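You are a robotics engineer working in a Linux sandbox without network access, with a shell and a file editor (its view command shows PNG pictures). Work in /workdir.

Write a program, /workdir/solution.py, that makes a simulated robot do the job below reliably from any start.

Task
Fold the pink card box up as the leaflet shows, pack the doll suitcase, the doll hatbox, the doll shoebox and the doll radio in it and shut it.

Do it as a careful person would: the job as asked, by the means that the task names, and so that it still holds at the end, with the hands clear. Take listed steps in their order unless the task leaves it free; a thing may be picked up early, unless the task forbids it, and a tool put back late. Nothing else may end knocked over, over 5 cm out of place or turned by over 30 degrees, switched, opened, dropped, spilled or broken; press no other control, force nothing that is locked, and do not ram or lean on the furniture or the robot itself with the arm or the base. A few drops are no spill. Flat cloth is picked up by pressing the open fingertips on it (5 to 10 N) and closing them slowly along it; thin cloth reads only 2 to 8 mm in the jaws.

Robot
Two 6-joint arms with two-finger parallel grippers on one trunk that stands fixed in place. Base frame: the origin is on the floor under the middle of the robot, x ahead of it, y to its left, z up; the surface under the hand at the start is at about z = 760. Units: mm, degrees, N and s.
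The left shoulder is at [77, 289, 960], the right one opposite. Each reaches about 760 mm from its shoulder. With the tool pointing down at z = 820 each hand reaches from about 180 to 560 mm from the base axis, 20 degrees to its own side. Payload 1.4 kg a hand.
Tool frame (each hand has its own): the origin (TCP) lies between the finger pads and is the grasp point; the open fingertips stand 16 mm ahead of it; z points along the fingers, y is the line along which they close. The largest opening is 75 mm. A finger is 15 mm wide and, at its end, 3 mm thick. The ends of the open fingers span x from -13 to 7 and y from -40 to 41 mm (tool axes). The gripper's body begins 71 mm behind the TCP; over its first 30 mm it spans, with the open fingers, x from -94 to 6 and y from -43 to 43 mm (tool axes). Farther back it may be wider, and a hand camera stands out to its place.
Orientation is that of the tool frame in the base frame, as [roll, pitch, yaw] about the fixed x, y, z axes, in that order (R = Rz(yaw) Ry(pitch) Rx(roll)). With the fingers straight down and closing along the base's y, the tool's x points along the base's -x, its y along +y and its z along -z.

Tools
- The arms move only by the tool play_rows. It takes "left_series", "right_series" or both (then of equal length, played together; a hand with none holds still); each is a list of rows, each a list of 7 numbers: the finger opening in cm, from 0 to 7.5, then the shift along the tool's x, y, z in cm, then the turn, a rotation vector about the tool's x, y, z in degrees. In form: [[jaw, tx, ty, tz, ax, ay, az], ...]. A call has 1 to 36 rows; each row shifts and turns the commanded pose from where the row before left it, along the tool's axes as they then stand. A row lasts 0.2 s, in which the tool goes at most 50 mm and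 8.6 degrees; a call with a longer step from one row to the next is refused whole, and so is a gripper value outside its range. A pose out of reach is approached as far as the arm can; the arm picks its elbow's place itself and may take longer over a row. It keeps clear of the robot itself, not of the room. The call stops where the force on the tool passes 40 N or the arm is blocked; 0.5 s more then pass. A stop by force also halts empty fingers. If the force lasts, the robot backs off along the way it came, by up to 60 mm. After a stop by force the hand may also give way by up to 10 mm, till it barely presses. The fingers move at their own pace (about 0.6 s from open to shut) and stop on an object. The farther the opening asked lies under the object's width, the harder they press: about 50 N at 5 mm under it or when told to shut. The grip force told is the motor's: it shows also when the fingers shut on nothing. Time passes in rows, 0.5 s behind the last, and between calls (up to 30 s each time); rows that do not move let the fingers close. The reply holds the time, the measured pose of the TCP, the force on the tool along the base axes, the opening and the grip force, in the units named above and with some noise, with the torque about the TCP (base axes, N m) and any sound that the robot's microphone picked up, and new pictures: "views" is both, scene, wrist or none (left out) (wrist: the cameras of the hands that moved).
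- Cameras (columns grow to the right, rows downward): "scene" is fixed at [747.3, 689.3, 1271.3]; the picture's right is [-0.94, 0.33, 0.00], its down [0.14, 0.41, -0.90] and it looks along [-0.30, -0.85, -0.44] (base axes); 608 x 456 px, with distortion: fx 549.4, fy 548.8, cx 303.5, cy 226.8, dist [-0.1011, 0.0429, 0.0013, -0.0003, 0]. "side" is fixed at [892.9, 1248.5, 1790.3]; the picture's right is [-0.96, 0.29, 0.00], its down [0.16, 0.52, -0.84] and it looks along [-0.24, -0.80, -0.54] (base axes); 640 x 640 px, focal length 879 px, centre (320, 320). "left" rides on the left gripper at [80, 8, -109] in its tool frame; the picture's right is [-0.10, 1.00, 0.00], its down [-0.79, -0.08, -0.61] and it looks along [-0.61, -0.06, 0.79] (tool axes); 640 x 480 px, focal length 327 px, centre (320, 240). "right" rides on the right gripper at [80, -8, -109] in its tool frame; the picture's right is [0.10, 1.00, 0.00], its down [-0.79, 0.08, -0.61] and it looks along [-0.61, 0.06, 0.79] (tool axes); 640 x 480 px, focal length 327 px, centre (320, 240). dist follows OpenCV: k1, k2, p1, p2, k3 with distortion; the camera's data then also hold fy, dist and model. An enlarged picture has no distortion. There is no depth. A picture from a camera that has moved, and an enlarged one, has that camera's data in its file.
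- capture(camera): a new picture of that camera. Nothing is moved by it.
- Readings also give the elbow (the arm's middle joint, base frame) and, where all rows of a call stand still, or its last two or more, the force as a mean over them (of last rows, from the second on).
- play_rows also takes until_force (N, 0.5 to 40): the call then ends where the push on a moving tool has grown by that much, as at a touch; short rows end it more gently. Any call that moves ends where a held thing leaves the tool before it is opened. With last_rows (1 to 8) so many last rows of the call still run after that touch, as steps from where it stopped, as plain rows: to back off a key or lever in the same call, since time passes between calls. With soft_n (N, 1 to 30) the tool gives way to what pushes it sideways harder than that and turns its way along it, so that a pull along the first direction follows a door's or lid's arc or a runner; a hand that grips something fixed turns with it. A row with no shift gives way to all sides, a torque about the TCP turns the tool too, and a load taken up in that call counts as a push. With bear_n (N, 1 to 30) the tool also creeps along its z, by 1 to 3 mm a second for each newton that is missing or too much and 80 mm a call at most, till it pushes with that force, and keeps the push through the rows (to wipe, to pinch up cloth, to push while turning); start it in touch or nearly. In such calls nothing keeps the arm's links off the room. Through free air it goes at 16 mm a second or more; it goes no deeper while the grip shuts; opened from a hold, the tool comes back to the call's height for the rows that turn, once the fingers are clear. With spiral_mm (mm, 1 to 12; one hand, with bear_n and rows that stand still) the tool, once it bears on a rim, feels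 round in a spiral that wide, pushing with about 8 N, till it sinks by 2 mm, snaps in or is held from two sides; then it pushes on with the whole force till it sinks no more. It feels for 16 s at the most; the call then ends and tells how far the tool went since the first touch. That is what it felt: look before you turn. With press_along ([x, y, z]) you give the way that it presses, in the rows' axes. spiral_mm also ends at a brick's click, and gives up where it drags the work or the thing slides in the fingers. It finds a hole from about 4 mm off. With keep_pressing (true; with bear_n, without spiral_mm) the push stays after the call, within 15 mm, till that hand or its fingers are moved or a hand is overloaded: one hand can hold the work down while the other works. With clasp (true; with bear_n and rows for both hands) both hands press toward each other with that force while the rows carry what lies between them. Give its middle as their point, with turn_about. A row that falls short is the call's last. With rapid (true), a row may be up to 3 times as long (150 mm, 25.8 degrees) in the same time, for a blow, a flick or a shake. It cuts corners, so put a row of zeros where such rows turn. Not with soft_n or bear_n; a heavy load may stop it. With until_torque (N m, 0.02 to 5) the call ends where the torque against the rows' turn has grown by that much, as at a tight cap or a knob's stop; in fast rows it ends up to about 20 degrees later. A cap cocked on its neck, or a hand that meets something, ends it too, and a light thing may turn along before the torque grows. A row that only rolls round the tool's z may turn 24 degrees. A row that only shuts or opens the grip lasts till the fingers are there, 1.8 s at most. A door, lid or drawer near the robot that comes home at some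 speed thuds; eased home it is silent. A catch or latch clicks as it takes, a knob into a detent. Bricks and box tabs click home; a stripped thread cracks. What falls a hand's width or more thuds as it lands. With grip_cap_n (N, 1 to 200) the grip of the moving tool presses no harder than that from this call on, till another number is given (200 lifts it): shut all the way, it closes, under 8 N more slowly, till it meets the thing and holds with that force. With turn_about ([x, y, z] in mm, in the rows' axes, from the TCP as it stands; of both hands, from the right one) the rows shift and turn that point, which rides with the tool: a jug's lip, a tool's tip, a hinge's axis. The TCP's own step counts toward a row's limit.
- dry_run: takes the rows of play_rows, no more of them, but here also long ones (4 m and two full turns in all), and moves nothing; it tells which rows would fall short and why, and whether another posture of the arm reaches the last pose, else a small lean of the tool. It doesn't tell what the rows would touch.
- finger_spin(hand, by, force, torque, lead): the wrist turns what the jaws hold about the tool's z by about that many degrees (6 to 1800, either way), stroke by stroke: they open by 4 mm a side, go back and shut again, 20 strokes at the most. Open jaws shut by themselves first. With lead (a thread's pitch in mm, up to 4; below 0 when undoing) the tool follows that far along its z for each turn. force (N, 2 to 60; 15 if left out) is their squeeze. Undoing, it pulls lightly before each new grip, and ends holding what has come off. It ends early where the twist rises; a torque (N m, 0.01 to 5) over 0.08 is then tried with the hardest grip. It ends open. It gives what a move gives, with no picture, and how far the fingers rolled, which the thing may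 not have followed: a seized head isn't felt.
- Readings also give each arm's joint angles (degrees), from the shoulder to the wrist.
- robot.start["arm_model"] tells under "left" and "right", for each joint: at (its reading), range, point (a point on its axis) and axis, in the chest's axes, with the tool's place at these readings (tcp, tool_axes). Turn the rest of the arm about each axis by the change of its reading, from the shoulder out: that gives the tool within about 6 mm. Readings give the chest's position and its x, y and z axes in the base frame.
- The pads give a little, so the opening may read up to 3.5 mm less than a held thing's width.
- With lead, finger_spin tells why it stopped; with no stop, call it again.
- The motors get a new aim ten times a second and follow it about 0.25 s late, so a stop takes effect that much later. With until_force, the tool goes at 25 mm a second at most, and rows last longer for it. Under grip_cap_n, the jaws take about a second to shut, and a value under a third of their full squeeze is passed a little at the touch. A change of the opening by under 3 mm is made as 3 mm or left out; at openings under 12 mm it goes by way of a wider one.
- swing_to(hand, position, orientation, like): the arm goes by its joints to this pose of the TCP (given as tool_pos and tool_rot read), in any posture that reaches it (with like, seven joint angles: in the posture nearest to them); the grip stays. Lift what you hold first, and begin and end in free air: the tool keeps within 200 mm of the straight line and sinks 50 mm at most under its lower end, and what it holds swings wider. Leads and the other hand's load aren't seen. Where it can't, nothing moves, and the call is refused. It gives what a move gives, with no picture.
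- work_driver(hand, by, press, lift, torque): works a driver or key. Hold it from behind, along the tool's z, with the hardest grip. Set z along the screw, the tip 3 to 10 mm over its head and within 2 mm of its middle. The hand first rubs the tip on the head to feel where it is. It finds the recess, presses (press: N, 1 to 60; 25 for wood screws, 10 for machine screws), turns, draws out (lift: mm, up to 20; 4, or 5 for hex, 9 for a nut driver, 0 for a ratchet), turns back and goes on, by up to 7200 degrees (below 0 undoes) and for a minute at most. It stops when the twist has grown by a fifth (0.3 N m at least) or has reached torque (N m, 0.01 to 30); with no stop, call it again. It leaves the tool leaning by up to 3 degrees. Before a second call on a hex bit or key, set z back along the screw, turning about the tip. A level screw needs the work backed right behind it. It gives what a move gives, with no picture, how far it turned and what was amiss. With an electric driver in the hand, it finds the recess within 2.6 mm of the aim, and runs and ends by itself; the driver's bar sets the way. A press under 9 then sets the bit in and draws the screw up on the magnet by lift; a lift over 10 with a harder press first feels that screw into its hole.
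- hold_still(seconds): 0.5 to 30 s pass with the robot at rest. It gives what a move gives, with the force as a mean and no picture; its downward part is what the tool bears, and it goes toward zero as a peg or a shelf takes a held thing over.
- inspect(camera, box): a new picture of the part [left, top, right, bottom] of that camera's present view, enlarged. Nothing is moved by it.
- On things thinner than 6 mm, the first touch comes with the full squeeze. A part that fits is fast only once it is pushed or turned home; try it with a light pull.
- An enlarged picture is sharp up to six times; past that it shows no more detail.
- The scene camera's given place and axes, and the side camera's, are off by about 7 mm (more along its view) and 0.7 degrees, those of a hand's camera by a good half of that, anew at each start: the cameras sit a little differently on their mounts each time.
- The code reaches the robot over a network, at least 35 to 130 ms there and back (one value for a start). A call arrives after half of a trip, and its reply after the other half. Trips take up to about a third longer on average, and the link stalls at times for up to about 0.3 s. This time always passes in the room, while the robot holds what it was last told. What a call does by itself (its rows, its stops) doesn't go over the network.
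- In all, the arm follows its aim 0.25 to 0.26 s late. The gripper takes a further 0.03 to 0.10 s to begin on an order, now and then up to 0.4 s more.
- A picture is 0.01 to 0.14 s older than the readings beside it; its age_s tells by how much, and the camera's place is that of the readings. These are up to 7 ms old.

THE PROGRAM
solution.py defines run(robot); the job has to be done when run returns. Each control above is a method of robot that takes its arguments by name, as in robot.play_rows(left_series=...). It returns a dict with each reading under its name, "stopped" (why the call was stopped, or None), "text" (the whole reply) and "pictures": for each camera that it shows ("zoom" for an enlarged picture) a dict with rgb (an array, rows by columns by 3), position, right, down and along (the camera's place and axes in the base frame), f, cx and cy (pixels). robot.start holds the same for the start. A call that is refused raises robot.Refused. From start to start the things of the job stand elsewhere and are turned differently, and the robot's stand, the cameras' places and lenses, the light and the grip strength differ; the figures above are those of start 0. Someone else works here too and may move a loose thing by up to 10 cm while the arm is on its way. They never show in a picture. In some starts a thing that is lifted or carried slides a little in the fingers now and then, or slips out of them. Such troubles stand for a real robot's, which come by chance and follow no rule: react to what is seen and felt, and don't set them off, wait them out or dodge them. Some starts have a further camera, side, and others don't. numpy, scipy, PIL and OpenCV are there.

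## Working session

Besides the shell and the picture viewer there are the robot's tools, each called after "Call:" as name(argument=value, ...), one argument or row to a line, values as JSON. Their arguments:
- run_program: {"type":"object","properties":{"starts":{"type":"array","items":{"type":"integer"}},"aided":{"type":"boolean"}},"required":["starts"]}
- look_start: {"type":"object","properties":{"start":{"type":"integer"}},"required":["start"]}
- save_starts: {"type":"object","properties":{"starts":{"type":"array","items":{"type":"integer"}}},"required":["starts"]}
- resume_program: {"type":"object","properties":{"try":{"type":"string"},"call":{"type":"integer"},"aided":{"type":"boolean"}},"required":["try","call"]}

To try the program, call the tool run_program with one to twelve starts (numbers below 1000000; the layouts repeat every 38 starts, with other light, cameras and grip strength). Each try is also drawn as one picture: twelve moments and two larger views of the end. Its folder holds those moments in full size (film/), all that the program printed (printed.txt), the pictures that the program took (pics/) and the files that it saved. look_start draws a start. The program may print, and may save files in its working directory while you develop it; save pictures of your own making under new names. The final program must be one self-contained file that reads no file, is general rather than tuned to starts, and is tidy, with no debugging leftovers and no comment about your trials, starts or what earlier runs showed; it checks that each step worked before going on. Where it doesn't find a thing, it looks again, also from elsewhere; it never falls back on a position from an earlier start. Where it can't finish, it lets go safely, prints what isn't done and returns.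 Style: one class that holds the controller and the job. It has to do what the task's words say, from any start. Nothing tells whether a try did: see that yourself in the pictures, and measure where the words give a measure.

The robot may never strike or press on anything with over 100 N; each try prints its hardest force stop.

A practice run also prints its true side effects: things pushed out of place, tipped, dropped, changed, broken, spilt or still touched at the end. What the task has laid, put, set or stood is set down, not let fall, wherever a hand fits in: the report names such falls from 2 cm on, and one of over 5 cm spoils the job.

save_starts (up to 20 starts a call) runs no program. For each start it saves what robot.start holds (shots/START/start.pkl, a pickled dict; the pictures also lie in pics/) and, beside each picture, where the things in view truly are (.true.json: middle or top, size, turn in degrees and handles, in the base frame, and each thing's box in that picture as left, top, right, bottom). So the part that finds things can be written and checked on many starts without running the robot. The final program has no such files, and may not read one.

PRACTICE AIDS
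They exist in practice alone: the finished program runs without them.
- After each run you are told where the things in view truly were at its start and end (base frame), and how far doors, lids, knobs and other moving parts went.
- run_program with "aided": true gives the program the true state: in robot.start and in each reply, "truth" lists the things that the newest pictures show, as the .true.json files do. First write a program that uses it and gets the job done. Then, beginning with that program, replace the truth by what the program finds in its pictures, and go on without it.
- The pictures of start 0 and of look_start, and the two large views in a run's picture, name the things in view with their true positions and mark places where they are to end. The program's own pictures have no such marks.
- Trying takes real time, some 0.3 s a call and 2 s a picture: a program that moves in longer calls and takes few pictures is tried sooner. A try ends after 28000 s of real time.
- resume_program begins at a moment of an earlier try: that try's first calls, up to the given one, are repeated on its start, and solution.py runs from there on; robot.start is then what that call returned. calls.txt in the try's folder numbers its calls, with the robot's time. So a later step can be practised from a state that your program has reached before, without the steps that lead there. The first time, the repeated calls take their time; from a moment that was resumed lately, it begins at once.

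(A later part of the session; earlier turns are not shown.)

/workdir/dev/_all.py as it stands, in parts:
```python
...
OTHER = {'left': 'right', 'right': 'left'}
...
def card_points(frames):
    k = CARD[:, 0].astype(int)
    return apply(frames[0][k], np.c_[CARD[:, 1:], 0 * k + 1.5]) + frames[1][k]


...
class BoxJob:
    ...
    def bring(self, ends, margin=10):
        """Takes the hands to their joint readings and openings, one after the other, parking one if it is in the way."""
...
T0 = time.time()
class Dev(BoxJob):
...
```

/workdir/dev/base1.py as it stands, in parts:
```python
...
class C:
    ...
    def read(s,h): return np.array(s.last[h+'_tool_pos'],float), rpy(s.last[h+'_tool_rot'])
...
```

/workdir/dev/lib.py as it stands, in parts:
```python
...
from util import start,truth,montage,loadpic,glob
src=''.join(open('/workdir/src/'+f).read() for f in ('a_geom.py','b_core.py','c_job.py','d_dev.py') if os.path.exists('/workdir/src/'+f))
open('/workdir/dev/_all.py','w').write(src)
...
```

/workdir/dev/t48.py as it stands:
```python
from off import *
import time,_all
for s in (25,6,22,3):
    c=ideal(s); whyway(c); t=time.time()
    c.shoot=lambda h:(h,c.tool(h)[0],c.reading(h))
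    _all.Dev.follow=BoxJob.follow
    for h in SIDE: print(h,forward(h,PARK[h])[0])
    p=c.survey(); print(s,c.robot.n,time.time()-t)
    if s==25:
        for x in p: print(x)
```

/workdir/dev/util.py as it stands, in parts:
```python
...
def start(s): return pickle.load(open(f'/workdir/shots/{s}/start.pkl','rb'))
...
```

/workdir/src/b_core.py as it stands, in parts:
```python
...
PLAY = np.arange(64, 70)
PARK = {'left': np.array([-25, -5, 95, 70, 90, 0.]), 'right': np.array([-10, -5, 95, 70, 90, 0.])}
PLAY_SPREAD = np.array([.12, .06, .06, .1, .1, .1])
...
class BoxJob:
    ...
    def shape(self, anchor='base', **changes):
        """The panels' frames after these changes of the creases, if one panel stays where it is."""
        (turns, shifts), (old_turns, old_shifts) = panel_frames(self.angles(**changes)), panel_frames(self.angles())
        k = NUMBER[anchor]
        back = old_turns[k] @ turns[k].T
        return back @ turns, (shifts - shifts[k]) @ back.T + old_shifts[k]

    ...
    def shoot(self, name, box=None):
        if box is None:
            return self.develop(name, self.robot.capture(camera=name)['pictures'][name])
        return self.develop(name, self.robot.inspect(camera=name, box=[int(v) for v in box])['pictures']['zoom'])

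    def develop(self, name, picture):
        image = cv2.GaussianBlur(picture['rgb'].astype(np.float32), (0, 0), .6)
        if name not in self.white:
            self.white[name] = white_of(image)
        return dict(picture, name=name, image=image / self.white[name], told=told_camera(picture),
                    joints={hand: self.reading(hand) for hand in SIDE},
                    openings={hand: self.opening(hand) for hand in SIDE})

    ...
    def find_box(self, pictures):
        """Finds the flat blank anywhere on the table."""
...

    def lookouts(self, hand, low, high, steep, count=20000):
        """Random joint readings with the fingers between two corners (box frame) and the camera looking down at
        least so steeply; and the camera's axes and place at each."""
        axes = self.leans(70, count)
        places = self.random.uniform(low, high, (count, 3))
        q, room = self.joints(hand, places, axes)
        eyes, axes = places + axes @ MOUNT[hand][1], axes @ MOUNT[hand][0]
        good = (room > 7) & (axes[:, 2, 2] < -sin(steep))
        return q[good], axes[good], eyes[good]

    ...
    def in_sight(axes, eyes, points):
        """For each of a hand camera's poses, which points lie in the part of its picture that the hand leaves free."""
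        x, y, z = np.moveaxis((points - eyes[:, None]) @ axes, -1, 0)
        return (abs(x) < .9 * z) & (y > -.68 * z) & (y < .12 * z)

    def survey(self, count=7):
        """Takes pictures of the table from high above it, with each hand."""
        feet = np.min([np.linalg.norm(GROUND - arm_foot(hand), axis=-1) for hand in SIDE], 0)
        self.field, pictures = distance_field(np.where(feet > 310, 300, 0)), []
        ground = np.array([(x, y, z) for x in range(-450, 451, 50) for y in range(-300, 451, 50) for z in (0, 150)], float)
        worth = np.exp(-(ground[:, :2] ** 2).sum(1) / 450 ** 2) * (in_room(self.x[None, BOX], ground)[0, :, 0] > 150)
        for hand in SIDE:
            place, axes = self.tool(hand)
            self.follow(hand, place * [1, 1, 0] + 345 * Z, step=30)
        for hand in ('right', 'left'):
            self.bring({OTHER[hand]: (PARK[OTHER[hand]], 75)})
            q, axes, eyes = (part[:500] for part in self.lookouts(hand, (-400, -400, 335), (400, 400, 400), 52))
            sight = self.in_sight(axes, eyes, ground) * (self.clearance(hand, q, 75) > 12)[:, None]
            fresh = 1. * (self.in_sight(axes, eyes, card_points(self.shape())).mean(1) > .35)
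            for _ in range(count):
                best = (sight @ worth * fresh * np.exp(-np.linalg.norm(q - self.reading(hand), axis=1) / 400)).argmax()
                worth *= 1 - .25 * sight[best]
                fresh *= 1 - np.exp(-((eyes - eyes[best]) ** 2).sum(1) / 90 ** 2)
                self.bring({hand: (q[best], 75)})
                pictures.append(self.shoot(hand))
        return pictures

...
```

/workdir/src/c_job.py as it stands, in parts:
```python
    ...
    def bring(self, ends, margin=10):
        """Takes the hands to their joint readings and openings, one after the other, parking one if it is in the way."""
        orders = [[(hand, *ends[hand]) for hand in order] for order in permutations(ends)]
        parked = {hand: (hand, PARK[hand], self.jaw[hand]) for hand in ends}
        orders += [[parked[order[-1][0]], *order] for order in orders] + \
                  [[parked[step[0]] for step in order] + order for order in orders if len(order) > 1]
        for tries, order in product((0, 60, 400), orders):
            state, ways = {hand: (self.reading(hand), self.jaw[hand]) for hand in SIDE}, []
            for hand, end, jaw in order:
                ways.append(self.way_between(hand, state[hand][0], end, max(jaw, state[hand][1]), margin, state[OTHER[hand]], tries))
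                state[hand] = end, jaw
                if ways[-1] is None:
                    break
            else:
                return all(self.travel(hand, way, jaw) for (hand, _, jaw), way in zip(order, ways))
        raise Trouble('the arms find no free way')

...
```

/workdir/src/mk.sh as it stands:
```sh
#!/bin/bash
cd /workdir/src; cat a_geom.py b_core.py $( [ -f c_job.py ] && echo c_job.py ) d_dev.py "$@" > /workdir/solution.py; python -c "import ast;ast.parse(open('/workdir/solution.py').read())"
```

```bash
cd /workdir/src; python - <<'E'
s=open('b_core.py').read()
s=s.replace("PARK = {'left': np.array([-25, -5, 95, 70, 90, 0.]), 'right': np.array([-10, -5, 95, 70, 90, 0.])}","PARK = np.array([-10, -22, 92, 75, 90, 0.])")
s=s.replace("PARK[OTHER[hand]]","PARK")
s=s.replace("steep, count=20000","steep, count=60000").replace("(-400, -400, 335), (400, 400, 400), 52)","(-450, -450, 335), (450, 450, 390), 45)")
s=s.replace("fresh = 1. * (self.in_sight(axes, eyes, card_points(self.shape())).mean(1) > .35)","fresh = np.minimum(.2 + 2 * self.in_sight(axes, eyes, card_points(self.shape())).mean(1), 1)")
s=s.replace("axis=1) / 400)).argmax()","axis=1) / 250)).argmax()").replace("part[:500] for part in self.lookouts","part[:800] for part in self.lookouts")
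open('b_core.py','w').write(s)
s=open('c_job.py').read()
s=s.replace("PARK[OTHER[hand]]","PARK").replace("PARK[hand]","PARK")
open('c_job.py','w').write(s)
E
sed -i 's/PARK\[h\]/PARK/' ../dev/t48.py; cd ../dev; python t48.py
```

```text
left [ 289.1  340.4 1122.9]
right [ 289.1 -340.4 1122.9]
25 20 0.6177361011505127
('right', array([ 11.9, -88.2, 374.3]), array([23.1, -6.4, 87.2, 71.7, 68.1, 95.5]))
('right', array([212. , -34.6, 375.6]), array([-42.5, -50.2, 119.9,  79.9,  45.6, 106.7]))
('right', array([ 144.1, -143.8,  343.7]), array([ -7.5, -41.5, 128.2,  76.2,  34. ,  78.6]))
('right', array([138.4, 106.6, 383.3]), array([-18.8,  -2.4,  82.7,  72.4,  61.4,  79.4]))
('right', array([332.2,   4.2, 351.8]), array([  -6.5,  -55. ,  119. ,   74.6,  102.4, -109.7]))
('right', array([214.8, 104.1, 384.9]), array([  3.5, -19.1,  94.8,  68.6, 100.4, -98. ]))
('right', array([172.5, -24. , 346.8]), array([ 25.7, -40.2, 113.2,  68.6,  91. , -98.2]))
('left', array([-129.1, -303.2,  388.7]), array([ 83.5, -45.9, 119. ,  65.2, 133.3, -89.4]))
('left', array([ -34.8, -132.8,  385.2]), array([ 66.1,  -2.4,  86.9,  54.4, 110.5, -89.7]))
('left', array([-284. , -208.7,  380.3]), array([  25.1,  -17.2,   98.4,   59.4,  103. , -102.9]))
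('left', array([ 102.5, -103. ,  381. ]), array([ 77.2,  22.3,  54.5,  68.2, 107. , -97. ]))
('left', array([ 260.4, -260.1,  371.5]), array([113.5,  28. ,  69.7,  46.1, 154.7, -83.6]))
('left', array([ -35.1, -228.6,  381.7]), array([ 41. , -15.2,  92. ,  70.1,  75.5,  90.7]))
('left', array([-130.7, -289.9,  369.8]), array([  8.7, -38.1, 112.6,  71.3,  61.5,  98.3]))
left [ 289.1  340.4 1122.9]
right [ 289.1 -340.4 1122.9]
6 21 0.5841999053955078
left [ 289.1  340.4 1122.9]
right [ 289.1 -340.4 1122.9]
22 20 0.5936472415924072
left [ 289.1  340.4 1122.9]
right [ 289.1 -340.4 1122.9]
3 20 0.5932216644287109
```

```bash
cd /workdir/src; sed -i 's/good = (room > 7) \& (axes\[:, 2, 2\] < -sin(steep))/good = (room > 7) \& (axes[:, 2, 2] < -sin(steep)) \& (q[:, 1] > -40)/' b_core.py; cat > e18.py <<'E'


def slim(p):
    return {k: (cv2.imencode('.png', v)[1] if k == 'rgb' else v) for k, v in p.items() if k != 'image'}


def run(robot):
    c = Dev(robot); c.status = lambda *a, **k: None
    first = [c.develop(n, p) for n, p in c.reply['pictures'].items()]
    c.find_box(first); x0 = c.x.copy()
    pics = c.survey()
    c.bring({'left': (PARK, 75)})
    pics += [c.shoot(n) for n in ('scene', 'side') if n in robot.start['pictures']]
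    pickle.dump(dict(x=x0, first=[slim(p) for p in first], pics=[slim(p) for p in pics], tr=c.tr, white=c.white), open('survey.pkl', 'wb'))
    print(c.reply['t'], time.time() - T0, time.process_time())
E
./mk.sh e18.py
```

```text
(no output)
```

Call:
run_program(
  starts=[25,6,22,3,10,16,13,33],
  aided=true,
)

```text
start 25: the program crashed; ended at 2 s after 1 calls; force stops 0; side effects: none; picture: runs/056_start25/film.png
truly, at the start (base frame, mm): pink card box middle [397.0, -119.0, 761.0], turned -125.0 degrees; doll suitcase middle [655.0, 205.0, 773.0], turned 163.0 degrees; pink card box inside top [399.0, -120.0, 763.0], turned -125.0 degrees; doll hatbox middle [569.0, 235.0, 773.0], turned 159.0 degrees; doll shoebox middle [624.0, 125.0, 773.0], turned 152.0 degrees; doll radio middle [539.0, 158.0, 772.0], turned 165.0 degrees; pink card box inner wall middle [275.0, -32.0, 761.0], turned to 0.0 degrees (shut 90.0, open 0.0); pink card box wall top middle [297.0, -48.0, 761.0], turned to -0.0 degrees (shut 90.0, open 0.0); pink card box front wall middle [319.0, -64.0, 761.0], turned to -0.0 degrees (shut 90.0, open 0.0); pink card box right front ear middle [248.0, -161.0, 761.0], turned to -0.0 degrees (shut 90.0, open 0.0); pink card box right side middle [328.0, -217.0, 761.0], turned to 0.0 degrees (shut 90.0, open 0.0); pink card box left front ear middle [387.0, 36.0, 761.0], turned to -0.0 degrees (shut 90.0, open 0.0); pink card box left side middle [467.0, -20.0, 761.0], turned to 0.0 degrees (shut 90.0, open 0.0); pink card box back wall middle [476.0, -174.0, 761.0], turned to -0.0 degrees (shut 90.0, open 0.0); pink card box right back ear middle [406.0, -272.0, 761.0], turned to 0.0 degrees (shut 90.0, open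 0.0); small white tray middle [597.0, 180.0, 765.0], turned 159.0 degrees
truly, at the end (base frame, mm): pink card box middle [397.0, -119.0, 761.0], turned -125.0 degrees; doll suitcase middle [655.0, 205.0, 773.0], turned 163.0 degrees; pink card box inside top [399.0, -120.0, 763.0], turned -125.0 degrees; doll hatbox middle [569.0, 235.0, 773.0], turned 159.0 degrees; doll shoebox middle [624.0, 125.0, 773.0], turned 152.0 degrees; doll radio middle [539.0, 158.0, 772.0], turned 165.0 degrees; pink card box inner wall middle [275.0, -32.0, 761.0], turned to 0.0 degrees (shut 90.0, open 0.0); pink card box wall top middle [297.0, -48.0, 761.0], turned to -0.0 degrees (shut 90.0, open 0.0); pink card box front wall middle [319.0, -64.0, 761.0], turned to -0.0 degrees (shut 90.0, open 0.0); pink card box right front ear middle [248.0, -161.0, 761.0], turned to -0.0 degrees (shut 90.0, open 0.0); pink card box right side middle [328.0, -217.0, 761.0], turned to 0.0 degrees (shut 90.0, open 0.0); pink card box left front ear middle [387.0, 36.0, 761.0], turned to -0.0 degrees (shut 90.0, open 0.0); pink card box left side middle [467.0, -20.0, 761.0], turned to 0.0 degrees (shut 90.0, open 0.0); pink card box back wall middle [476.0, -174.0, 761.0], turned to -0.0 degrees (shut 90.0, open 0.0); pink card box right back ear middle [406.0, -272.0, 761.0], turned to 0.0 degrees (shut 90.0, open 0.0); red dress doll right leg middle [345.0, -404.0, 858.0], turned to 66.0 degrees (shut 0.0, open 90.0)
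truly, parts that move: pink card box inner wall turns from 90 (shut) to 0 (open) degrees: 0 at the start, 0 to 0 on the way, 0 at the end; pink card box wall top turns from 90 (shut) to 0 (open) degrees: -0 at the start, -0 to -0 on the way, -0 at the end; pink card box front wall turns from 90 (shut) to 0 (open) degrees: -0 at the start, -0 to -0 on the way, -0 at the end; pink card box right front ear turns from 90 (shut) to 0 (open) degrees: -0 at the start, -0 to -0 on the way, -0 at the end; pink card box right side turns from 90 (shut) to 0 (open) degrees: 0 at the start, 0 to 0 on the way, 0 at the end; pink card box left front ear turns from 90 (shut) to 0 (open) degrees: -0 at the start, -0 to -0 on the way, -0 at the end; pink card box left side turns from 90 (shut) to 0 (open) degrees: 0 at the start, 0 to 0 on the way, 0 at the end; pink card box back wall turns from 90 (shut) to 0 (open) degrees: -0 at the start, -0 to -0 on the way, -0 at the end
   !! 1 ['left hand out of reach, approached as far as the arm can: row 3 (row 3: joint 4 at its end (1 is at the shoulder); short by 22.0 mm and 0.0 degrees)']
Traceback (most recent call last):
  File "solution.py", line 1700, in run
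    pics = c.survey()
  File "solution.py", line 950, in survey
    self.follow(hand, place * [1, 1, 0] + 345 * Z, step=30)
    ~~~~~~~~~~~^^^^^^^^^^^^^^^^^^^^^^^^^^^^^^^^^^^^^^^^^^^^
  File "solution.py", line 1675, in follow
    if not r: self.save('fail.pkl'); raise Trouble('stopped')
              ~~~~~~~~~^^^^^^^^^^^^
  File "solution.py", line 1647, in save
    keep['first'] = {n: {k: (v if k not in ('rgb', 'image') else np.zeros(v.shape[:2] + (0,))) for k, v in p.items()} for n, p in self.first.items()}
                                                                                                                                  ^^^^^^^^^^
AttributeError: 'Dev' object has no attribute 'first'

start 6: the program crashed; ended at 2 s after 1 calls; force stops 0; side effects: none; picture: runs/056_start6/film.png
truly, at the start (base frame, mm): pink card box middle [282.0, -190.0, 761.0], turned -137.0 degrees; doll suitcase middle [439.0, 26.0, 773.0], turned -46.0 degrees; pink card box inside top [283.0, -192.0, 763.0], turned -137.0 degrees; doll hatbox middle [501.0, -41.0, 773.0], turned -50.0 degrees; doll shoebox middle [505.0, 82.0, 773.0], turned -57.0 degrees; doll radio middle [564.0, 11.0, 772.0], turned -44.0 degrees; pink card box front wall middle [217.0, -120.0, 761.0], turned to -0.0 degrees (shut 90.0, open 0.0); pink card box left side middle [371.0, -109.0, 761.0], turned to 0.0 degrees (shut 90.0, open 0.0); pink card box wall top middle [199.0, -100.0, 761.0], turned to -0.0 degrees (shut 90.0, open 0.0); pink card box back wall middle [347.0, -261.0, 761.0], turned to -0.0 degrees (shut 90.0, open 0.0); pink card box left front ear middle [305.0, -37.0, 761.0], turned to -0.0 degrees (shut 90.0, open 0.0); pink card box inner wall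 middle [181.0, -80.0, 761.0], turned to -0.0 degrees (shut 90.0, open 0.0); pink card box left back ear middle [435.0, -179.0, 761.0], turned to 0.0 degrees (shut 90.0, open 0.0); pink card box right side middle [193.0, -272.0, 761.0], turned to 0.0 degrees (shut 90.0, open 0.0); pink card box right front ear middle [128.0, -200.0, 761.0], turned to -0.0 degrees (shut 90.0, open 0.0); pink card box right back ear middle [258.0, -342.0, 761.0], turned to 0.0 degrees (shut 90.0, open 0.0)
truly, at the end (base frame, mm): pink card box middle [282.0, -190.0, 761.0], turned -137.0 degrees; doll suitcase middle [439.0, 26.0, 773.0], turned -46.0 degrees; pink card box inside top [283.0, -192.0, 763.0], turned -137.0 degrees; doll hatbox middle [501.0, -41.0, 773.0], turned -50.0 degrees; doll shoebox middle [505.0, 82.0, 773.0], turned -57.0 degrees; doll radio middle [564.0, 11.0, 772.0], turned -44.0 degrees; pink card box front wall middle [217.0, -120.0, 761.0], turned to -0.0 degrees (shut 90.0, open 0.0); pink card box left side middle [371.0, -109.0, 761.0], turned to 0.0 degrees (shut 90.0, open 0.0); pink card box wall top middle [199.0, -100.0, 761.0], turned to -0.0 degrees (shut 90.0, open 0.0); pink card box back wall middle [347.0, -261.0, 761.0], turned to -0.0 degrees (shut 90.0, open 0.0); pink card box left front ear middle [305.0, -37.0, 761.0], turned to -0.0 degrees (shut 90.0, open 0.0); pink card box inner wall middle [181.0, -80.0, 761.0], turned to -0.0 degrees (shut 90.0, open 0.0); pink card box left back ear middle [435.0, -179.0, 761.0], turned to 0.0 degrees (shut 90.0, open 0.0); pink card box right side middle [193.0, -272.0, 761.0], turned to 0.0 degrees (shut 90.0, open 0.0); pink card box right front ear middle [128.0, -200.0, 761.0], turned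 to -0.0 degrees (shut 90.0, open 0.0); pink card box right back ear middle [258.0, -342.0, 761.0], turned to 0.0 degrees (shut 90.0, open 0.0)
truly, parts that move: pink card box front wall turns from 90 (shut) to 0 (open) degrees: -0 at the start, -0 to -0 on the way, -0 at the end; pink card box left side turns from 90 (shut) to 0 (open) degrees: 0 at the start, 0 to 0 on the way, 0 at the end; pink card box wall top turns from 90 (shut) to 0 (open) degrees: -0 at the start, -0 to -0 on the way, -0 at the end; pink card box back wall turns from 90 (shut) to 0 (open) degrees: -0 at the start, -0 to -0 on the way, -0 at the end; pink card box left front ear turns from 90 (shut) to 0 (open) degrees: -0 at the start, -0 to -0 on the way, -0 at the end; pink card box inner wall turns from 90 (shut) to 0 (open) degrees: -0 at the start, -0 to -0 on the way, -0 at the end; pink card box left back ear turns from 90 (shut) to 0 (open) degrees: 0 at the start, 0 to 0 on the way, 0 at the end; pink card box right side turns from 90 (shut) to 0 (open) degrees: 0 at the start, 0 to 0 on the way, 0 at the end
   !! 1 ['left hand out of reach, approached as far as the arm can: row 3 (row 3: joint 4 at its end (1 is at the shoulder); short by 18.0 mm and 0.0 degrees)']
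Traceback (most recent call last):
  File "solution.py", line 1700, in run
    pics = c.survey()
  File "solution.py", line 950, in survey
    self.follow(hand, place * [1, 1, 0] + 345 * Z, step=30)
    ~~~~~~~~~~~^^^^^^^^^^^^^^^^^^^^^^^^^^^^^^^^^^^^^^^^^^^^
  File "solution.py", line 1675, in follow
    if not r: self.save('fail.pkl'); raise Trouble('stopped')
              ~~~~~~~~~^^^^^^^^^^^^
  File "solution.py", line 1647, in save
    keep['first'] = {n: {k: (v if k not in ('rgb', 'image') else np.zeros(v.shape[:2] + (0,))) for k, v in p.items()} for n, p in self.first.items()}
                                                                                                                                  ^^^^^^^^^^
AttributeError: 'Dev' object has no attribute 'first'

start 22: the program crashed; ended at 2 s after 1 calls; force stops 0; side effects: none; picture: runs/056_start22/film.png
truly, at the start (base frame, mm): pink card box middle [421.0, -183.0, 761.0], turned -120.0 degrees; doll suitcase middle [630.0, 100.0, 773.0], turned -37.0 degrees; pink card box inside top [422.0, -184.0, 763.0], turned -120.0 degrees; doll hatbox middle [702.0, 43.0, 773.0], turned -41.0 degrees; doll shoebox middle [686.0, 165.0, 773.0], turned -48.0 degrees; doll radio middle [756.0, 104.0, 772.0], turned -35.0 degrees; pink card box wall top middle [314.0, -122.0, 761.0], turned to -0.0 degrees (shut 90.0, open 0.0); pink card box inner wall middle [291.0, -108.0, 761.0], turned to 0.0 degrees (shut 90.0, open 0.0); pink card box front wall middle [338.0, -135.0, 761.0], turned to -0.0 degrees (shut 90.0, open 0.0); pink card box right front ear middle [276.0, -239.0, 761.0], turned to -0.0 degrees (shut 90.0, open 0.0); pink card box left front ear middle [397.0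, -30.0, 761.0], turned to -0.0 degrees (shut 90.0, open 0.0); pink card box right side middle [361.0, -288.0, 761.0], turned to 0.0 degrees (shut 90.0, open 0.0); pink card box left side middle [481.0, -78.0, 761.0], turned to 0.0 degrees (shut 90.0, open 0.0); pink card box back wall middle [504.0, -231.0, 761.0], turned to -0.0 degrees (shut 90.0, open 0.0); pink card box right back ear middle [443.0, -335.0, 761.0], turned to 0.0 degrees (shut 90.0, open 0.0); pink card box left back ear middle [564.0, -126.0, 761.0], turned to 0.0 degrees (shut 90.0, open 0.0)
truly, at the end (base frame, mm): pink card box middle [421.0, -183.0, 761.0], turned -120.0 degrees; doll suitcase middle [630.0, 100.0, 773.0], turned -37.0 degrees; pink card box inside top [422.0, -184.0, 763.0], turned -120.0 degrees; doll hatbox middle [702.0, 43.0, 773.0], turned -41.0 degrees; doll shoebox middle [686.0, 165.0, 773.0], turned -48.0 degrees; doll radio middle [756.0, 104.0, 772.0], turned -35.0 degrees; pink card box wall top middle [314.0, -122.0, 761.0], turned to -0.0 degrees (shut 90.0, open 0.0); pink card box inner wall middle [291.0, -108.0, 761.0], turned to 0.0 degrees (shut 90.0, open 0.0); pink card box front wall middle [338.0, -135.0, 761.0], turned to -0.0 degrees (shut 90.0, open 0.0); pink card box right front ear middle [276.0, -239.0, 761.0], turned to -0.0 degrees (shut 90.0, open 0.0); pink card box left front ear middle [397.0, -30.0, 761.0], turned to -0.0 degrees (shut 90.0, open 0.0); pink card box right side middle [361.0, -288.0, 761.0], turned to 0.0 degrees (shut 90.0, open 0.0); pink card box left side middle [481.0, -78.0, 761.0], turned to 0.0 degrees (shut 90.0, open 0.0); pink card box back wall middle [504.0, -231.0, 761.0], turned to -0.0 degrees (shut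 90.0, open 0.0); pink card box right back ear middle [443.0, -335.0, 761.0], turned to 0.0 degrees (shut 90.0, open 0.0); pink card box left back ear middle [564.0, -126.0, 761.0], turned to 0.0 degrees (shut 90.0, open 0.0)
truly, parts that move: pink card box wall top turns from 90 (shut) to 0 (open) degrees: -0 at the start, -0 to -0 on the way, -0 at the end; pink card box inner wall turns from 90 (shut) to 0 (open) degrees: 0 at the start, 0 to 0 on the way, 0 at the end; pink card box front wall turns from 90 (shut) to 0 (open) degrees: -0 at the start, -0 to -0 on the way, -0 at the end; pink card box right front ear turns from 90 (shut) to 0 (open) degrees: -0 at the start, -0 to -0 on the way, -0 at the end; pink card box left front ear turns from 90 (shut) to 0 (open) degrees: -0 at the start, -0 to -0 on the way, -0 at the end; pink card box right side turns from 90 (shut) to 0 (open) degrees: 0 at the start, 0 to 0 on the way, 0 at the end; pink card box left side turns from 90 (shut) to 0 (open) degrees: 0 at the start, 0 to 0 on the way, 0 at the end; pink card box back wall turns from 90 (shut) to 0 (open) degrees: -0 at the start, -0 to -0 on the way, -0 at the end
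   !! 1 ['left hand out of reach, approached as far as the arm can: row 1 (row 1: joint 4 at its end (1 is at the shoulder); short by 13.0 mm and 0.0 degrees)']
Traceback (most recent call last):
  File "solution.py", line 1700, in run
    pics = c.survey()
  File "solution.py", line 950, in survey
    self.follow(hand, place * [1, 1, 0] + 345 * Z, step=30)
    ~~~~~~~~~~~^^^^^^^^^^^^^^^^^^^^^^^^^^^^^^^^^^^^^^^^^^^^
  File "solution.py", line 1675, in follow
    if not r: self.save('fail.pkl'); raise Trouble('stopped')
              ~~~~~~~~~^^^^^^^^^^^^
  File "solution.py", line 1647, in save
    keep['first'] = {n: {k: (v if k not in ('rgb', 'image') else np.zeros(v.shape[:2] + (0,))) for k, v in p.items()} for n, p in self.first.items()}
                                                                                                                                  ^^^^^^^^^^
AttributeError: 'Dev' object has no attribute 'first'

start 3: the program crashed; ended at 2 s after 1 calls; force stops 0; side effects: none; picture: runs/056_start3/film.png
truly, at the start (base frame, mm): pink card box middle [504.0, -202.0, 761.0], turned -94.0 degrees; doll suitcase middle [458.0, 75.0, 773.0], turned 60.0 degrees; pink card box inside top [506.0, -202.0, 763.0], turned -94.0 degrees; doll hatbox middle [506.0, 153.0, 773.0], turned 56.0 degrees; doll shoebox middle [387.0, 123.0, 773.0], turned 49.0 degrees; doll radio middle [438.0, 199.0, 772.0], turned 62.0 degrees; pink card box wall top middle [381.0, -193.0, 761.0], turned to -0.0 degrees (shut 90.0, open 0.0); pink card box inner wall middle [355.0, -191.0, 761.0], turned to 0.0 degrees (shut 90.0, open 0.0); pink card box front wall middle [409.0, -195.0, 761.0], turned to -0.0 degrees (shut 90.0, open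 0.0); pink card box right front ear middle [398.0, -315.0, 761.0], turned to -0.0 degrees (shut 90.0, open 0.0); pink card box left front ear middle [416.0, -74.0, 761.0], turned to -0.0 degrees (shut 90.0, open 0.0); pink card box right side middle [495.0, -322.0, 761.0], turned to 0.0 degrees (shut 90.0, open 0.0); small white tray middle [447.0, 138.0, 765.0], turned 56.0 degrees; pink card box left side middle [513.0, -82.0, 761.0], turned to 0.0 degrees (shut 90.0, open 0.0); pink card box back wall middle [600.0, -209.0, 761.0], turned to -0.0 degrees (shut 90.0, open 0.0); pink card box right back ear middle [590.0, -329.0, 761.0], turned to 0.0 degrees (shut 90.0, open 0.0)
truly, at the end (base frame, mm): pink card box middle [504.0, -202.0, 761.0], turned -94.0 degrees; doll suitcase middle [458.0, 75.0, 773.0], turned 60.0 degrees; pink card box inside top [506.0, -202.0, 763.0], turned -94.0 degrees; doll hatbox middle [506.0, 153.0, 773.0], turned 56.0 degrees; doll shoebox middle [387.0, 123.0, 773.0], turned 49.0 degrees; doll radio middle [438.0, 199.0, 772.0], turned 62.0 degrees; pink card box wall top middle [381.0, -193.0, 761.0], turned to -0.0 degrees (shut 90.0, open 0.0); pink card box inner wall middle [355.0, -191.0, 761.0], turned to 0.0 degrees (shut 90.0, open 0.0); pink card box front wall middle [409.0, -195.0, 761.0], turned to -0.0 degrees (shut 90.0, open 0.0); pink card box right front ear middle [398.0, -315.0, 761.0], turned to -0.0 degrees (shut 90.0, open 0.0); pink card box left front ear middle [416.0, -74.0, 761.0], turned to -0.0 degrees (shut 90.0, open 0.0); pink card box right side middle [495.0, -322.0, 761.0], turned to 0.0 degrees (shut 90.0, open 0.0); pink card box left side middle [513.0, -82.0, 761.0], turned to 0.0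 degrees (shut 90.0, open 0.0); small white tray middle [447.0, 138.0, 765.0], turned 56.0 degrees; pink card box back wall middle [600.0, -209.0, 761.0], turned to -0.0 degrees (shut 90.0, open 0.0); pink card box right back ear middle [590.0, -329.0, 761.0], turned to 0.0 degrees (shut 90.0, open 0.0)
truly, parts that move: pink card box wall top turns from 90 (shut) to 0 (open) degrees: -0 at the start, -0 to -0 on the way, -0 at the end; pink card box inner wall turns from 90 (shut) to 0 (open) degrees: 0 at the start, 0 to 0 on the way, 0 at the end; pink card box front wall turns from 90 (shut) to 0 (open) degrees: -0 at the start, -0 to -0 on the way, -0 at the end; pink card box right front ear turns from 90 (shut) to 0 (open) degrees: -0 at the start, -0 to -0 on the way, -0 at the end; pink card box left front ear turns from 90 (shut) to 0 (open) degrees: -0 at the start, -0 to -0 on the way, -0 at the end; pink card box right side turns from 90 (shut) to 0 (open) degrees: 0 at the start, 0 to 0 on the way, 0 at the end; pink card box left side turns from 90 (shut) to 0 (open) degrees: 0 at the start, 0 to 0 on the way, 0 at the end; pink card box back wall turns from 90 (shut) to 0 (open) degrees: -0 at the start, -0 to -0 on the way, -0 at the end
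   !! 1 ['left hand out of reach, approached as far as the arm can: row 2 (row 2: joint 4 at its end (1 is at the shoulder); short by 26.0 mm and 0.0 degrees)']
Traceback (most recent call last):
  File "solution.py", line 1700, in run
    pics = c.survey()
  File "solution.py", line 950, in survey
    self.follow(hand, place * [1, 1, 0] + 345 * Z, step=30)
    ~~~~~~~~~~~^^^^^^^^^^^^^^^^^^^^^^^^^^^^^^^^^^^^^^^^^^^^
  File "solution.py", line 1675, in follow
    if not r: self.save('fail.pkl'); raise Trouble('stopped')
              ~~~~~~~~~^^^^^^^^^^^^
  File "solution.py", line 1647, in save
    keep['first'] = {n: {k: (v if k not in ('rgb', 'image') else np.zeros(v.shape[:2] + (0,))) for k, v in p.items()} for n, p in self.first.items()}
                                                                                                                                  ^^^^^^^^^^
AttributeError: 'Dev' object has no attribute 'first'

start 10: the program crashed; ended at 2 s after 1 calls; force stops 0; side effects: none; picture: runs/056_start10/film.png
truly, at the start (base frame, mm): pink card box middle [468.0, -182.0, 761.0], turned -91.0 degrees; doll suitcase middle [510.0, 119.0, 773.0], turned 105.0 degrees; pink card box inside top [470.0, -182.0, 763.0], turned -91.0 degrees; doll hatbox middle [490.0, 209.0, 773.0], turned 101.0 degrees; doll shoebox middle [426.0, 103.0, 773.0], turned 94.0 degrees; doll radio middle [409.0, 194.0, 772.0], turned 107.0 degrees; pink card box inner wall middle [318.0, -179.0, 761.0], turned to 0.0 degrees (shut 90.0, open 0.0); pink card box wall top middle [345.0, -179.0, 761.0], turned to -0.0 degrees (shut 90.0, open 0.0); pink card box left front ear middle [373.0, -59.0, 761.0], turned to -0.0 degrees (shut 90.0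, open 0.0); pink card box front wall middle [372.0, -180.0, 761.0], turned to -0.0 degrees (shut 90.0, open 0.0); pink card box left side middle [470.0, -61.0, 761.0], turned to 0.0 degrees (shut 90.0, open 0.0); pink card box right front ear middle [368.0, -300.0, 761.0], turned to -0.0 degrees (shut 90.0, open 0.0); pink card box right side middle [466.0, -302.0, 761.0], turned to 0.0 degrees (shut 90.0, open 0.0); pink card box left back ear middle [566.0, -63.0, 761.0], turned to 0.0 degrees (shut 90.0, open 0.0); pink card box back wall middle [564.0, -184.0, 761.0], turned to -0.0 degrees (shut 90.0, open 0.0); small white tray middle [458.0, 156.0, 765.0], turned 101.0 degrees
truly, at the end (base frame, mm): pink card box middle [468.0, -182.0, 761.0], turned -91.0 degrees; doll suitcase middle [510.0, 119.0, 773.0], turned 105.0 degrees; pink card box inside top [470.0, -182.0, 763.0], turned -91.0 degrees; doll hatbox middle [490.0, 209.0, 773.0], turned 101.0 degrees; doll shoebox middle [426.0, 103.0, 773.0], turned 94.0 degrees; doll radio middle [409.0, 194.0, 772.0], turned 107.0 degrees; pink card box inner wall middle [318.0, -179.0, 761.0], turned to 0.0 degrees (shut 90.0, open 0.0); pink card box wall top middle [345.0, -179.0, 761.0], turned to -0.0 degrees (shut 90.0, open 0.0); pink card box left front ear middle [373.0, -59.0, 761.0], turned to -0.0 degrees (shut 90.0, open 0.0); pink card box front wall middle [372.0, -180.0, 761.0], turned to -0.0 degrees (shut 90.0, open 0.0); pink card box left side middle [470.0, -61.0, 761.0], turned to 0.0 degrees (shut 90.0, open 0.0); pink card box right front ear middle [368.0, -300.0, 761.0], turned to -0.0 degrees (shut 90.0, open 0.0); pink card box right side middle [466.0, -302.0, 761.0], turned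 to 0.0 degrees (shut 90.0, open 0.0); pink card box left back ear middle [566.0, -63.0, 761.0], turned to 0.0 degrees (shut 90.0, open 0.0); pink card box back wall middle [564.0, -184.0, 761.0], turned to -0.0 degrees (shut 90.0, open 0.0); small white tray middle [458.0, 156.0, 765.0], turned 101.0 degrees
truly, parts that move: pink card box inner wall turns from 90 (shut) to 0 (open) degrees: 0 at the start, 0 to 0 on the way, 0 at the end; pink card box wall top turns from 90 (shut) to 0 (open) degrees: -0 at the start, -0 to -0 on the way, -0 at the end; pink card box left front ear turns from 90 (shut) to 0 (open) degrees: -0 at the start, -0 to -0 on the way, -0 at the end; pink card box front wall turns from 90 (shut) to 0 (open) degrees: -0 at the start, -0 to -0 on the way, -0 at the end; pink card box left side turns from 90 (shut) to 0 (open) degrees: 0 at the start, 0 to 0 on the way, 0 at the end; pink card box right front ear turns from 90 (shut) to 0 (open) degrees: -0 at the start, -0 to -0 on the way, -0 at the end; pink card box right side turns from 90 (shut) to 0 (open) degrees: 0 at the start, 0 to 0 on the way, 0 at the end; pink card box left back ear turns from 90 (shut) to 0 (open) degrees: 0 at the start, 0 to 0 on the way, 0 at the end
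   !! 1 ['left hand out of reach, approached as far as the arm can: row 3 (row 3: joint 4 at its end (1 is at the shoulder); short by 19.0 mm and 0.0 degrees)']
Traceback (most recent call last):
  File "solution.py", line 1700, in run
    pics = c.survey()
  File "solution.py", line 950, in survey
    self.follow(hand, place * [1, 1, 0] + 345 * Z, step=30)
    ~~~~~~~~~~~^^^^^^^^^^^^^^^^^^^^^^^^^^^^^^^^^^^^^^^^^^^^
  File "solution.py", line 1675, in follow
    if not r: self.save('fail.pkl'); raise Trouble('stopped')
              ~~~~~~~~~^^^^^^^^^^^^
  File "solution.py", line 1647, in save
    keep['first'] = {n: {k: (v if k not in ('rgb', 'image') else np.zeros(v.shape[:2] + (0,))) for k, v in p.items()} for n, p in self.first.items()}
                                                                                                                                  ^^^^^^^^^^
AttributeError: 'Dev' object has no attribute 'first'

start 16: the program crashed; ended at 2 s after 1 calls; force stops 0; side effects: none; picture: runs/056_start16/film.png
truly, at the start (base frame, mm): pink card box middle [486.0, -212.0, 761.0], turned -103.0 degrees; doll suitcase middle [535.0, 246.0, 773.0], turned -158.0 degrees; pink card box inside top [487.0, -212.0, 763.0], turned -103.0 degrees; doll hatbox middle [449.0, 215.0, 773.0], turned -162.0 degrees; doll shoebox middle [561.0, 164.0, 773.0], turned -169.0 degrees; doll radio middle [474.0, 137.0, 772.0], turned -156.0 degrees; pink card box inner wall middle [339.0, -179.0, 761.0], turned to -0.0 degrees (shut 90.0, open 0.0); pink card box wall top middle [365.0, -185.0, 761.0], turned to -0.0 degrees (shut 90.0, open 0.0); pink card box left front ear middle [417.0, -73.0, 761.0], turned to -0.0 degrees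 (shut 90.0, open 0.0); pink card box front wall middle [392.0, -191.0, 761.0], turned to -0.0 degrees (shut 90.0, open 0.0); small white tray middle [505.0, 190.0, 765.0], turned -162.0 degrees; pink card box left side middle [512.0, -94.0, 761.0], turned to 0.0 degrees (shut 90.0, open 0.0); pink card box right front ear middle [364.0, -308.0, 761.0], turned to -0.0 degrees (shut 90.0, open 0.0); pink card box right side middle [459.0, -330.0, 761.0], turned to 0.0 degrees (shut 90.0, open 0.0); pink card box left back ear middle [605.0, -115.0, 761.0], turned to 0.0 degrees (shut 90.0, open 0.0); pink card box back wall middle [579.0, -233.0, 761.0], turned to -0.0 degrees (shut 90.0, open 0.0)
truly, at the end (base frame, mm): pink card box middle [486.0, -212.0, 761.0], turned -103.0 degrees; doll suitcase middle [535.0, 246.0, 773.0], turned -158.0 degrees; pink card box inside top [487.0, -212.0, 763.0], turned -103.0 degrees; doll hatbox middle [449.0, 215.0, 773.0], turned -162.0 degrees; doll shoebox middle [561.0, 164.0, 773.0], turned -169.0 degrees; doll radio middle [474.0, 137.0, 772.0], turned -156.0 degrees; pink card box inner wall middle [339.0, -179.0, 761.0], turned to -0.0 degrees (shut 90.0, open 0.0); pink card box wall top middle [365.0, -185.0, 761.0], turned to -0.0 degrees (shut 90.0, open 0.0); pink card box left front ear middle [417.0, -73.0, 761.0], turned to -0.0 degrees (shut 90.0, open 0.0); pink card box front wall middle [392.0, -191.0, 761.0], turned to -0.0 degrees (shut 90.0, open 0.0); pink card box left side middle [512.0, -94.0, 761.0], turned to 0.0 degrees (shut 90.0, open 0.0); pink card box right front ear middle [364.0, -308.0, 761.0], turned to -0.0 degrees (shut 90.0, open 0.0); small white tray middle [505.0, 190.0, 765.0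], turned -162.0 degrees; pink card box right side middle [459.0, -330.0, 761.0], turned to 0.0 degrees (shut 90.0, open 0.0); pink card box left back ear middle [605.0, -115.0, 761.0], turned to 0.0 degrees (shut 90.0, open 0.0); pink card box back wall middle [579.0, -233.0, 761.0], turned to -0.0 degrees (shut 90.0, open 0.0)
truly, parts that move: pink card box inner wall turns from 90 (shut) to 0 (open) degrees: -0 at the start, -0 to -0 on the way, -0 at the end; pink card box wall top turns from 90 (shut) to 0 (open) degrees: -0 at the start, -0 to -0 on the way, -0 at the end; pink card box left front ear turns from 90 (shut) to 0 (open) degrees: -0 at the start, -0 to -0 on the way, -0 at the end; pink card box front wall turns from 90 (shut) to 0 (open) degrees: -0 at the start, -0 to -0 on the way, -0 at the end; pink card box left side turns from 90 (shut) to 0 (open) degrees: 0 at the start, 0 to 0 on the way, 0 at the end; pink card box right front ear turns from 90 (shut) to 0 (open) degrees: -0 at the start, -0 to -0 on the way, -0 at the end; pink card box right side turns from 90 (shut) to 0 (open) degrees: 0 at the start, 0 to 0 on the way, 0 at the end; pink card box left back ear turns from 90 (shut) to 0 (open) degrees: 0 at the start, 0 to 0 on the way, 0 at the end
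   !! 1 ['left hand out of reach, approached as far as the arm can: row 3 (row 3: joint 4 at its end (1 is at the shoulder); short by 25.0 mm and 0.0 degrees)']
Traceback (most recent call last):
  File "solution.py", line 1700, in run
    pics = c.survey()
  File "solution.py", line 950, in survey
    self.follow(hand, place * [1, 1, 0] + 345 * Z, step=30)
    ~~~~~~~~~~~^^^^^^^^^^^^^^^^^^^^^^^^^^^^^^^^^^^^^^^^^^^^
  File "solution.py", line 1675, in follow
    if not r: self.save('fail.pkl'); raise Trouble('stopped')
              ~~~~~~~~~^^^^^^^^^^^^
  File "solution.py", line 1647, in save
    keep['first'] = {n: {k: (v if k not in ('rgb', 'image') else np.zeros(v.shape[:2] + (0,))) for k, v in p.items()} for n, p in self.first.items()}
                                                                                                                                  ^^^^^^^^^^
AttributeError: 'Dev' object has no attribute 'first'

start 13: the program crashed; ended at 2 s after 1 calls; force stops 0; side effects: none; picture: runs/056_start13/film.png
truly, at the start (base frame, mm): pink card box middle [301.0, -158.0, 761.0], turned -128.0 degrees; doll suitcase middle [543.0, 121.0, 773.0], turned 148.0 degrees; pink card box inside top [302.0, -159.0, 763.0], turned -128.0 degrees; doll hatbox middle [466.0, 171.0, 773.0], turned 144.0 degrees; doll shoebox middle [493.0, 51.0, 773.0], turned 137.0 degrees; doll radio middle [418.0, 104.0, 772.0], turned 150.0 degrees; pink card box front wall middle [225.0, -99.0, 761.0], turned to -0.0 degrees (shut 90.0, open 0.0); pink card box left side middle [375.0, -63.0, 761.0], turned to 0.0 degrees (shut 90.0, open 0.0); pink card box wall top middle [204.0, -82.0, 761.0], turned to -0.0 degrees (shut 90.0, open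 0.0); pink card box left front ear middle [298.0, -3.0, 761.0], turned to -0.0 degrees (shut 90.0, open 0.0); pink card box back wall middle [376.0, -217.0, 761.0], turned to -0.0 degrees (shut 90.0, open 0.0); pink card box inner wall middle [183.0, -65.0, 761.0], turned to 0.0 degrees (shut 90.0, open 0.0); pink card box left back ear middle [450.0, -122.0, 761.0], turned to 0.0 degrees (shut 90.0, open 0.0); pink card box right side middle [226.0, -253.0, 761.0], turned to 0.0 degrees (shut 90.0, open 0.0); pink card box right front ear middle [150.0, -193.0, 761.0], turned to -0.0 degrees (shut 90.0, open 0.0); pink card box right back ear middle [301.0, -311.0, 761.0], turned to 0.0 degrees (shut 90.0, open 0.0)
truly, at the end (base frame, mm): pink card box middle [301.0, -158.0, 761.0], turned -128.0 degrees; doll suitcase middle [543.0, 121.0, 773.0], turned 148.0 degrees; pink card box inside top [302.0, -159.0, 763.0], turned -128.0 degrees; doll hatbox middle [466.0, 171.0, 773.0], turned 144.0 degrees; doll shoebox middle [493.0, 51.0, 773.0], turned 137.0 degrees; doll radio middle [418.0, 104.0, 772.0], turned 150.0 degrees; pink card box front wall middle [225.0, -99.0, 761.0], turned to -0.0 degrees (shut 90.0, open 0.0); pink card box left side middle [375.0, -63.0, 761.0], turned to 0.0 degrees (shut 90.0, open 0.0); pink card box wall top middle [204.0, -82.0, 761.0], turned to -0.0 degrees (shut 90.0, open 0.0); pink card box left front ear middle [298.0, -3.0, 761.0], turned to -0.0 degrees (shut 90.0, open 0.0); pink card box back wall middle [376.0, -217.0, 761.0], turned to -0.0 degrees (shut 90.0, open 0.0); pink card box inner wall middle [183.0, -65.0, 761.0], turned to 0.0 degrees (shut 90.0, open 0.0); pink card box left back ear middle [450.0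, -122.0, 761.0], turned to 0.0 degrees (shut 90.0, open 0.0); pink card box right side middle [226.0, -253.0, 761.0], turned to 0.0 degrees (shut 90.0, open 0.0); pink card box right front ear middle [150.0, -193.0, 761.0], turned to -0.0 degrees (shut 90.0, open 0.0); pink card box right back ear middle [301.0, -311.0, 761.0], turned to 0.0 degrees (shut 90.0, open 0.0)
truly, parts that move: pink card box front wall turns from 90 (shut) to 0 (open) degrees: -0 at the start, -0 to -0 on the way, -0 at the end; pink card box left side turns from 90 (shut) to 0 (open) degrees: 0 at the start, 0 to 0 on the way, 0 at the end; pink card box wall top turns from 90 (shut) to 0 (open) degrees: -0 at the start, -0 to -0 on the way, -0 at the end; pink card box left front ear turns from 90 (shut) to 0 (open) degrees: -0 at the start, -0 to -0 on the way, -0 at the end; pink card box back wall turns from 90 (shut) to 0 (open) degrees: -0 at the start, -0 to -0 on the way, -0 at the end; pink card box inner wall turns from 90 (shut) to 0 (open) degrees: 0 at the start, 0 to 0 on the way, 0 at the end; pink card box left back ear turns from 90 (shut) to 0 (open) degrees: 0 at the start, 0 to 0 on the way, 0 at the end; pink card box right side turns from 90 (shut) to 0 (open) degrees: 0 at the start, 0 to 0 on the way, 0 at the end
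   !! 1 ['left hand out of reach, approached as far as the arm can: row 3 (row 3: joint 4 at its end (1 is at the shoulder); short by 18.0 mm and 0.0 degrees)']
Traceback (most recent call last):
  File "solution.py", line 1700, in run
    pics = c.survey()
  File "solution.py", line 950, in survey
    self.follow(hand, place * [1, 1, 0] + 345 * Z, step=30)
    ~~~~~~~~~~~^^^^^^^^^^^^^^^^^^^^^^^^^^^^^^^^^^^^^^^^^^^^
  File "solution.py", line 1675, in follow
    if not r: self.save('fail.pkl'); raise Trouble('stopped')
              ~~~~~~~~~^^^^^^^^^^^^
  File "solution.py", line 1647, in save
    keep['first'] = {n: {k: (v if k not in ('rgb', 'image') else np.zeros(v.shape[:2] + (0,))) for k, v in p.items()} for n, p in self.first.items()}
                                                                                                                                  ^^^^^^^^^^
AttributeError: 'Dev' object has no attribute 'first'

start 33: the program crashed; ended at 2 s after 1 calls; force stops 0; side effects: none; picture: runs/056_start33/film.png
truly, at the start (base frame, mm): pink card box middle [340.0, -101.0, 761.0], turned -162.0 degrees; doll suitcase middle [494.0, 196.0, 773.0], turned -100.0 degrees; pink card box inside top [341.0, -102.0, 763.0], turned -162.0 degrees; doll hatbox middle [475.0, 107.0, 773.0], turned -104.0 degrees; doll shoebox middle [577.0, 175.0, 773.0], turned -111.0 degrees; doll radio middle [554.0, 86.0, 772.0], turned -98.0 degrees; pink card box right side middle [226.0, -138.0, 761.0], turned to 0.0 degrees (shut 90.0, open 0.0); pink card box back wall middle [370.0, -192.0, 761.0], turned to -0.0 degrees (shut 90.0, open 0.0); pink card box front wall middle [311.0, -10.0, 761.0], turned to -0.0 degrees (shut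 90.0, open 0.0); pink card box wall top middle [303.0, 16.0, 761.0], turned to -0.0 degrees (shut 90.0, open 0.0); pink card box right back ear middle [255.0, -228.0, 761.0], turned to 0.0 degrees (shut 90.0, open 0.0); pink card box right front ear middle [196.0, -45.0, 761.0], turned to -0.0 degrees (shut 90.0, open 0.0); pink card box left side middle [455.0, -64.0, 761.0], turned to 0.0 degrees (shut 90.0, open 0.0); pink card box inner wall middle [294.0, 42.0, 761.0], turned to 0.0 degrees (shut 90.0, open 0.0); pink card box left back ear middle [484.0, -155.0, 761.0], turned to 0.0 degrees (shut 90.0, open 0.0); pink card box left front ear middle [425.0, 29.0, 761.0], turned to -0.0 degrees (shut 90.0, open 0.0)
truly, at the end (base frame, mm): pink card box middle [340.0, -101.0, 761.0], turned -162.0 degrees; doll suitcase middle [494.0, 196.0, 773.0], turned -100.0 degrees; pink card box inside top [341.0, -102.0, 763.0], turned -162.0 degrees; doll hatbox middle [475.0, 107.0, 773.0], turned -104.0 degrees; doll shoebox middle [577.0, 175.0, 773.0], turned -111.0 degrees; doll radio middle [554.0, 86.0, 772.0], turned -98.0 degrees; pink card box right side middle [226.0, -138.0, 761.0], turned to 0.0 degrees (shut 90.0, open 0.0); pink card box back wall middle [370.0, -192.0, 761.0], turned to -0.0 degrees (shut 90.0, open 0.0); pink card box front wall middle [311.0, -10.0, 761.0], turned to -0.0 degrees (shut 90.0, open 0.0); pink card box wall top middle [303.0, 16.0, 761.0], turned to -0.0 degrees (shut 90.0, open 0.0); pink card box right back ear middle [255.0, -228.0, 761.0], turned to 0.0 degrees (shut 90.0, open 0.0); pink card box right front ear middle [196.0, -45.0, 761.0], turned to -0.0 degrees (shut 90.0, open 0.0); pink card box left side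 middle [455.0, -64.0, 761.0], turned to 0.0 degrees (shut 90.0, open 0.0); pink card box inner wall middle [294.0, 42.0, 761.0], turned to 0.0 degrees (shut 90.0, open 0.0); pink card box left back ear middle [484.0, -155.0, 761.0], turned to 0.0 degrees (shut 90.0, open 0.0); pink card box left front ear middle [425.0, 29.0, 761.0], turned to -0.0 degrees (shut 90.0, open 0.0)
truly, parts that move: pink card box right side turns from 90 (shut) to 0 (open) degrees: 0 at the start, 0 to 0 on the way, 0 at the end; pink card box back wall turns from 90 (shut) to 0 (open) degrees: -0 at the start, -0 to -0 on the way, -0 at the end; pink card box front wall turns from 90 (shut) to 0 (open) degrees: -0 at the start, -0 to -0 on the way, -0 at the end; pink card box wall top turns from 90 (shut) to 0 (open) degrees: -0 at the start, -0 to -0 on the way, -0 at the end; pink card box right back ear turns from 90 (shut) to 0 (open) degrees: 0 at the start, 0 to 0 on the way, 0 at the end; pink card box right front ear turns from 90 (shut) to 0 (open) degrees: -0 at the start, -0 to -0 on the way, -0 at the end; pink card box left side turns from 90 (shut) to 0 (open) degrees: 0 at the start, 0 to 0 on the way, 0 at the end; pink card box inner wall turns from 90 (shut) to 0 (open) degrees: 0 at the start, 0 to 0 on the way, 0 at the end
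   !! 1 ['left hand out of reach, approached as far as the arm can: row 3 (row 3: joint 4 at its end (1 is at the shoulder); short by 17.0 mm and 0.0 degrees)']
Traceback (most recent call last):
  File "solution.py", line 1700, in run
    pics = c.survey()
  File "solution.py", line 950, in survey
    self.follow(hand, place * [1, 1, 0] + 345 * Z, step=30)
    ~~~~~~~~~~~^^^^^^^^^^^^^^^^^^^^^^^^^^^^^^^^^^^^^^^^^^^^
  File "solution.py", line 1675, in follow
    if not r: self.save('fail.pkl'); raise Trouble('stopped')
              ~~~~~~~~~^^^^^^^^^^^^
  File "solution.py", line 1647, in save
    keep['first'] = {n: {k: (v if k not in ('rgb', 'image') else np.zeros(v.shape[:2] + (0,))) for k, v in p.items()} for n, p in self.first.items()}
                                                                                                                                  ^^^^^^^^^^
AttributeError: 'Dev' object has no attribute 'first'
```

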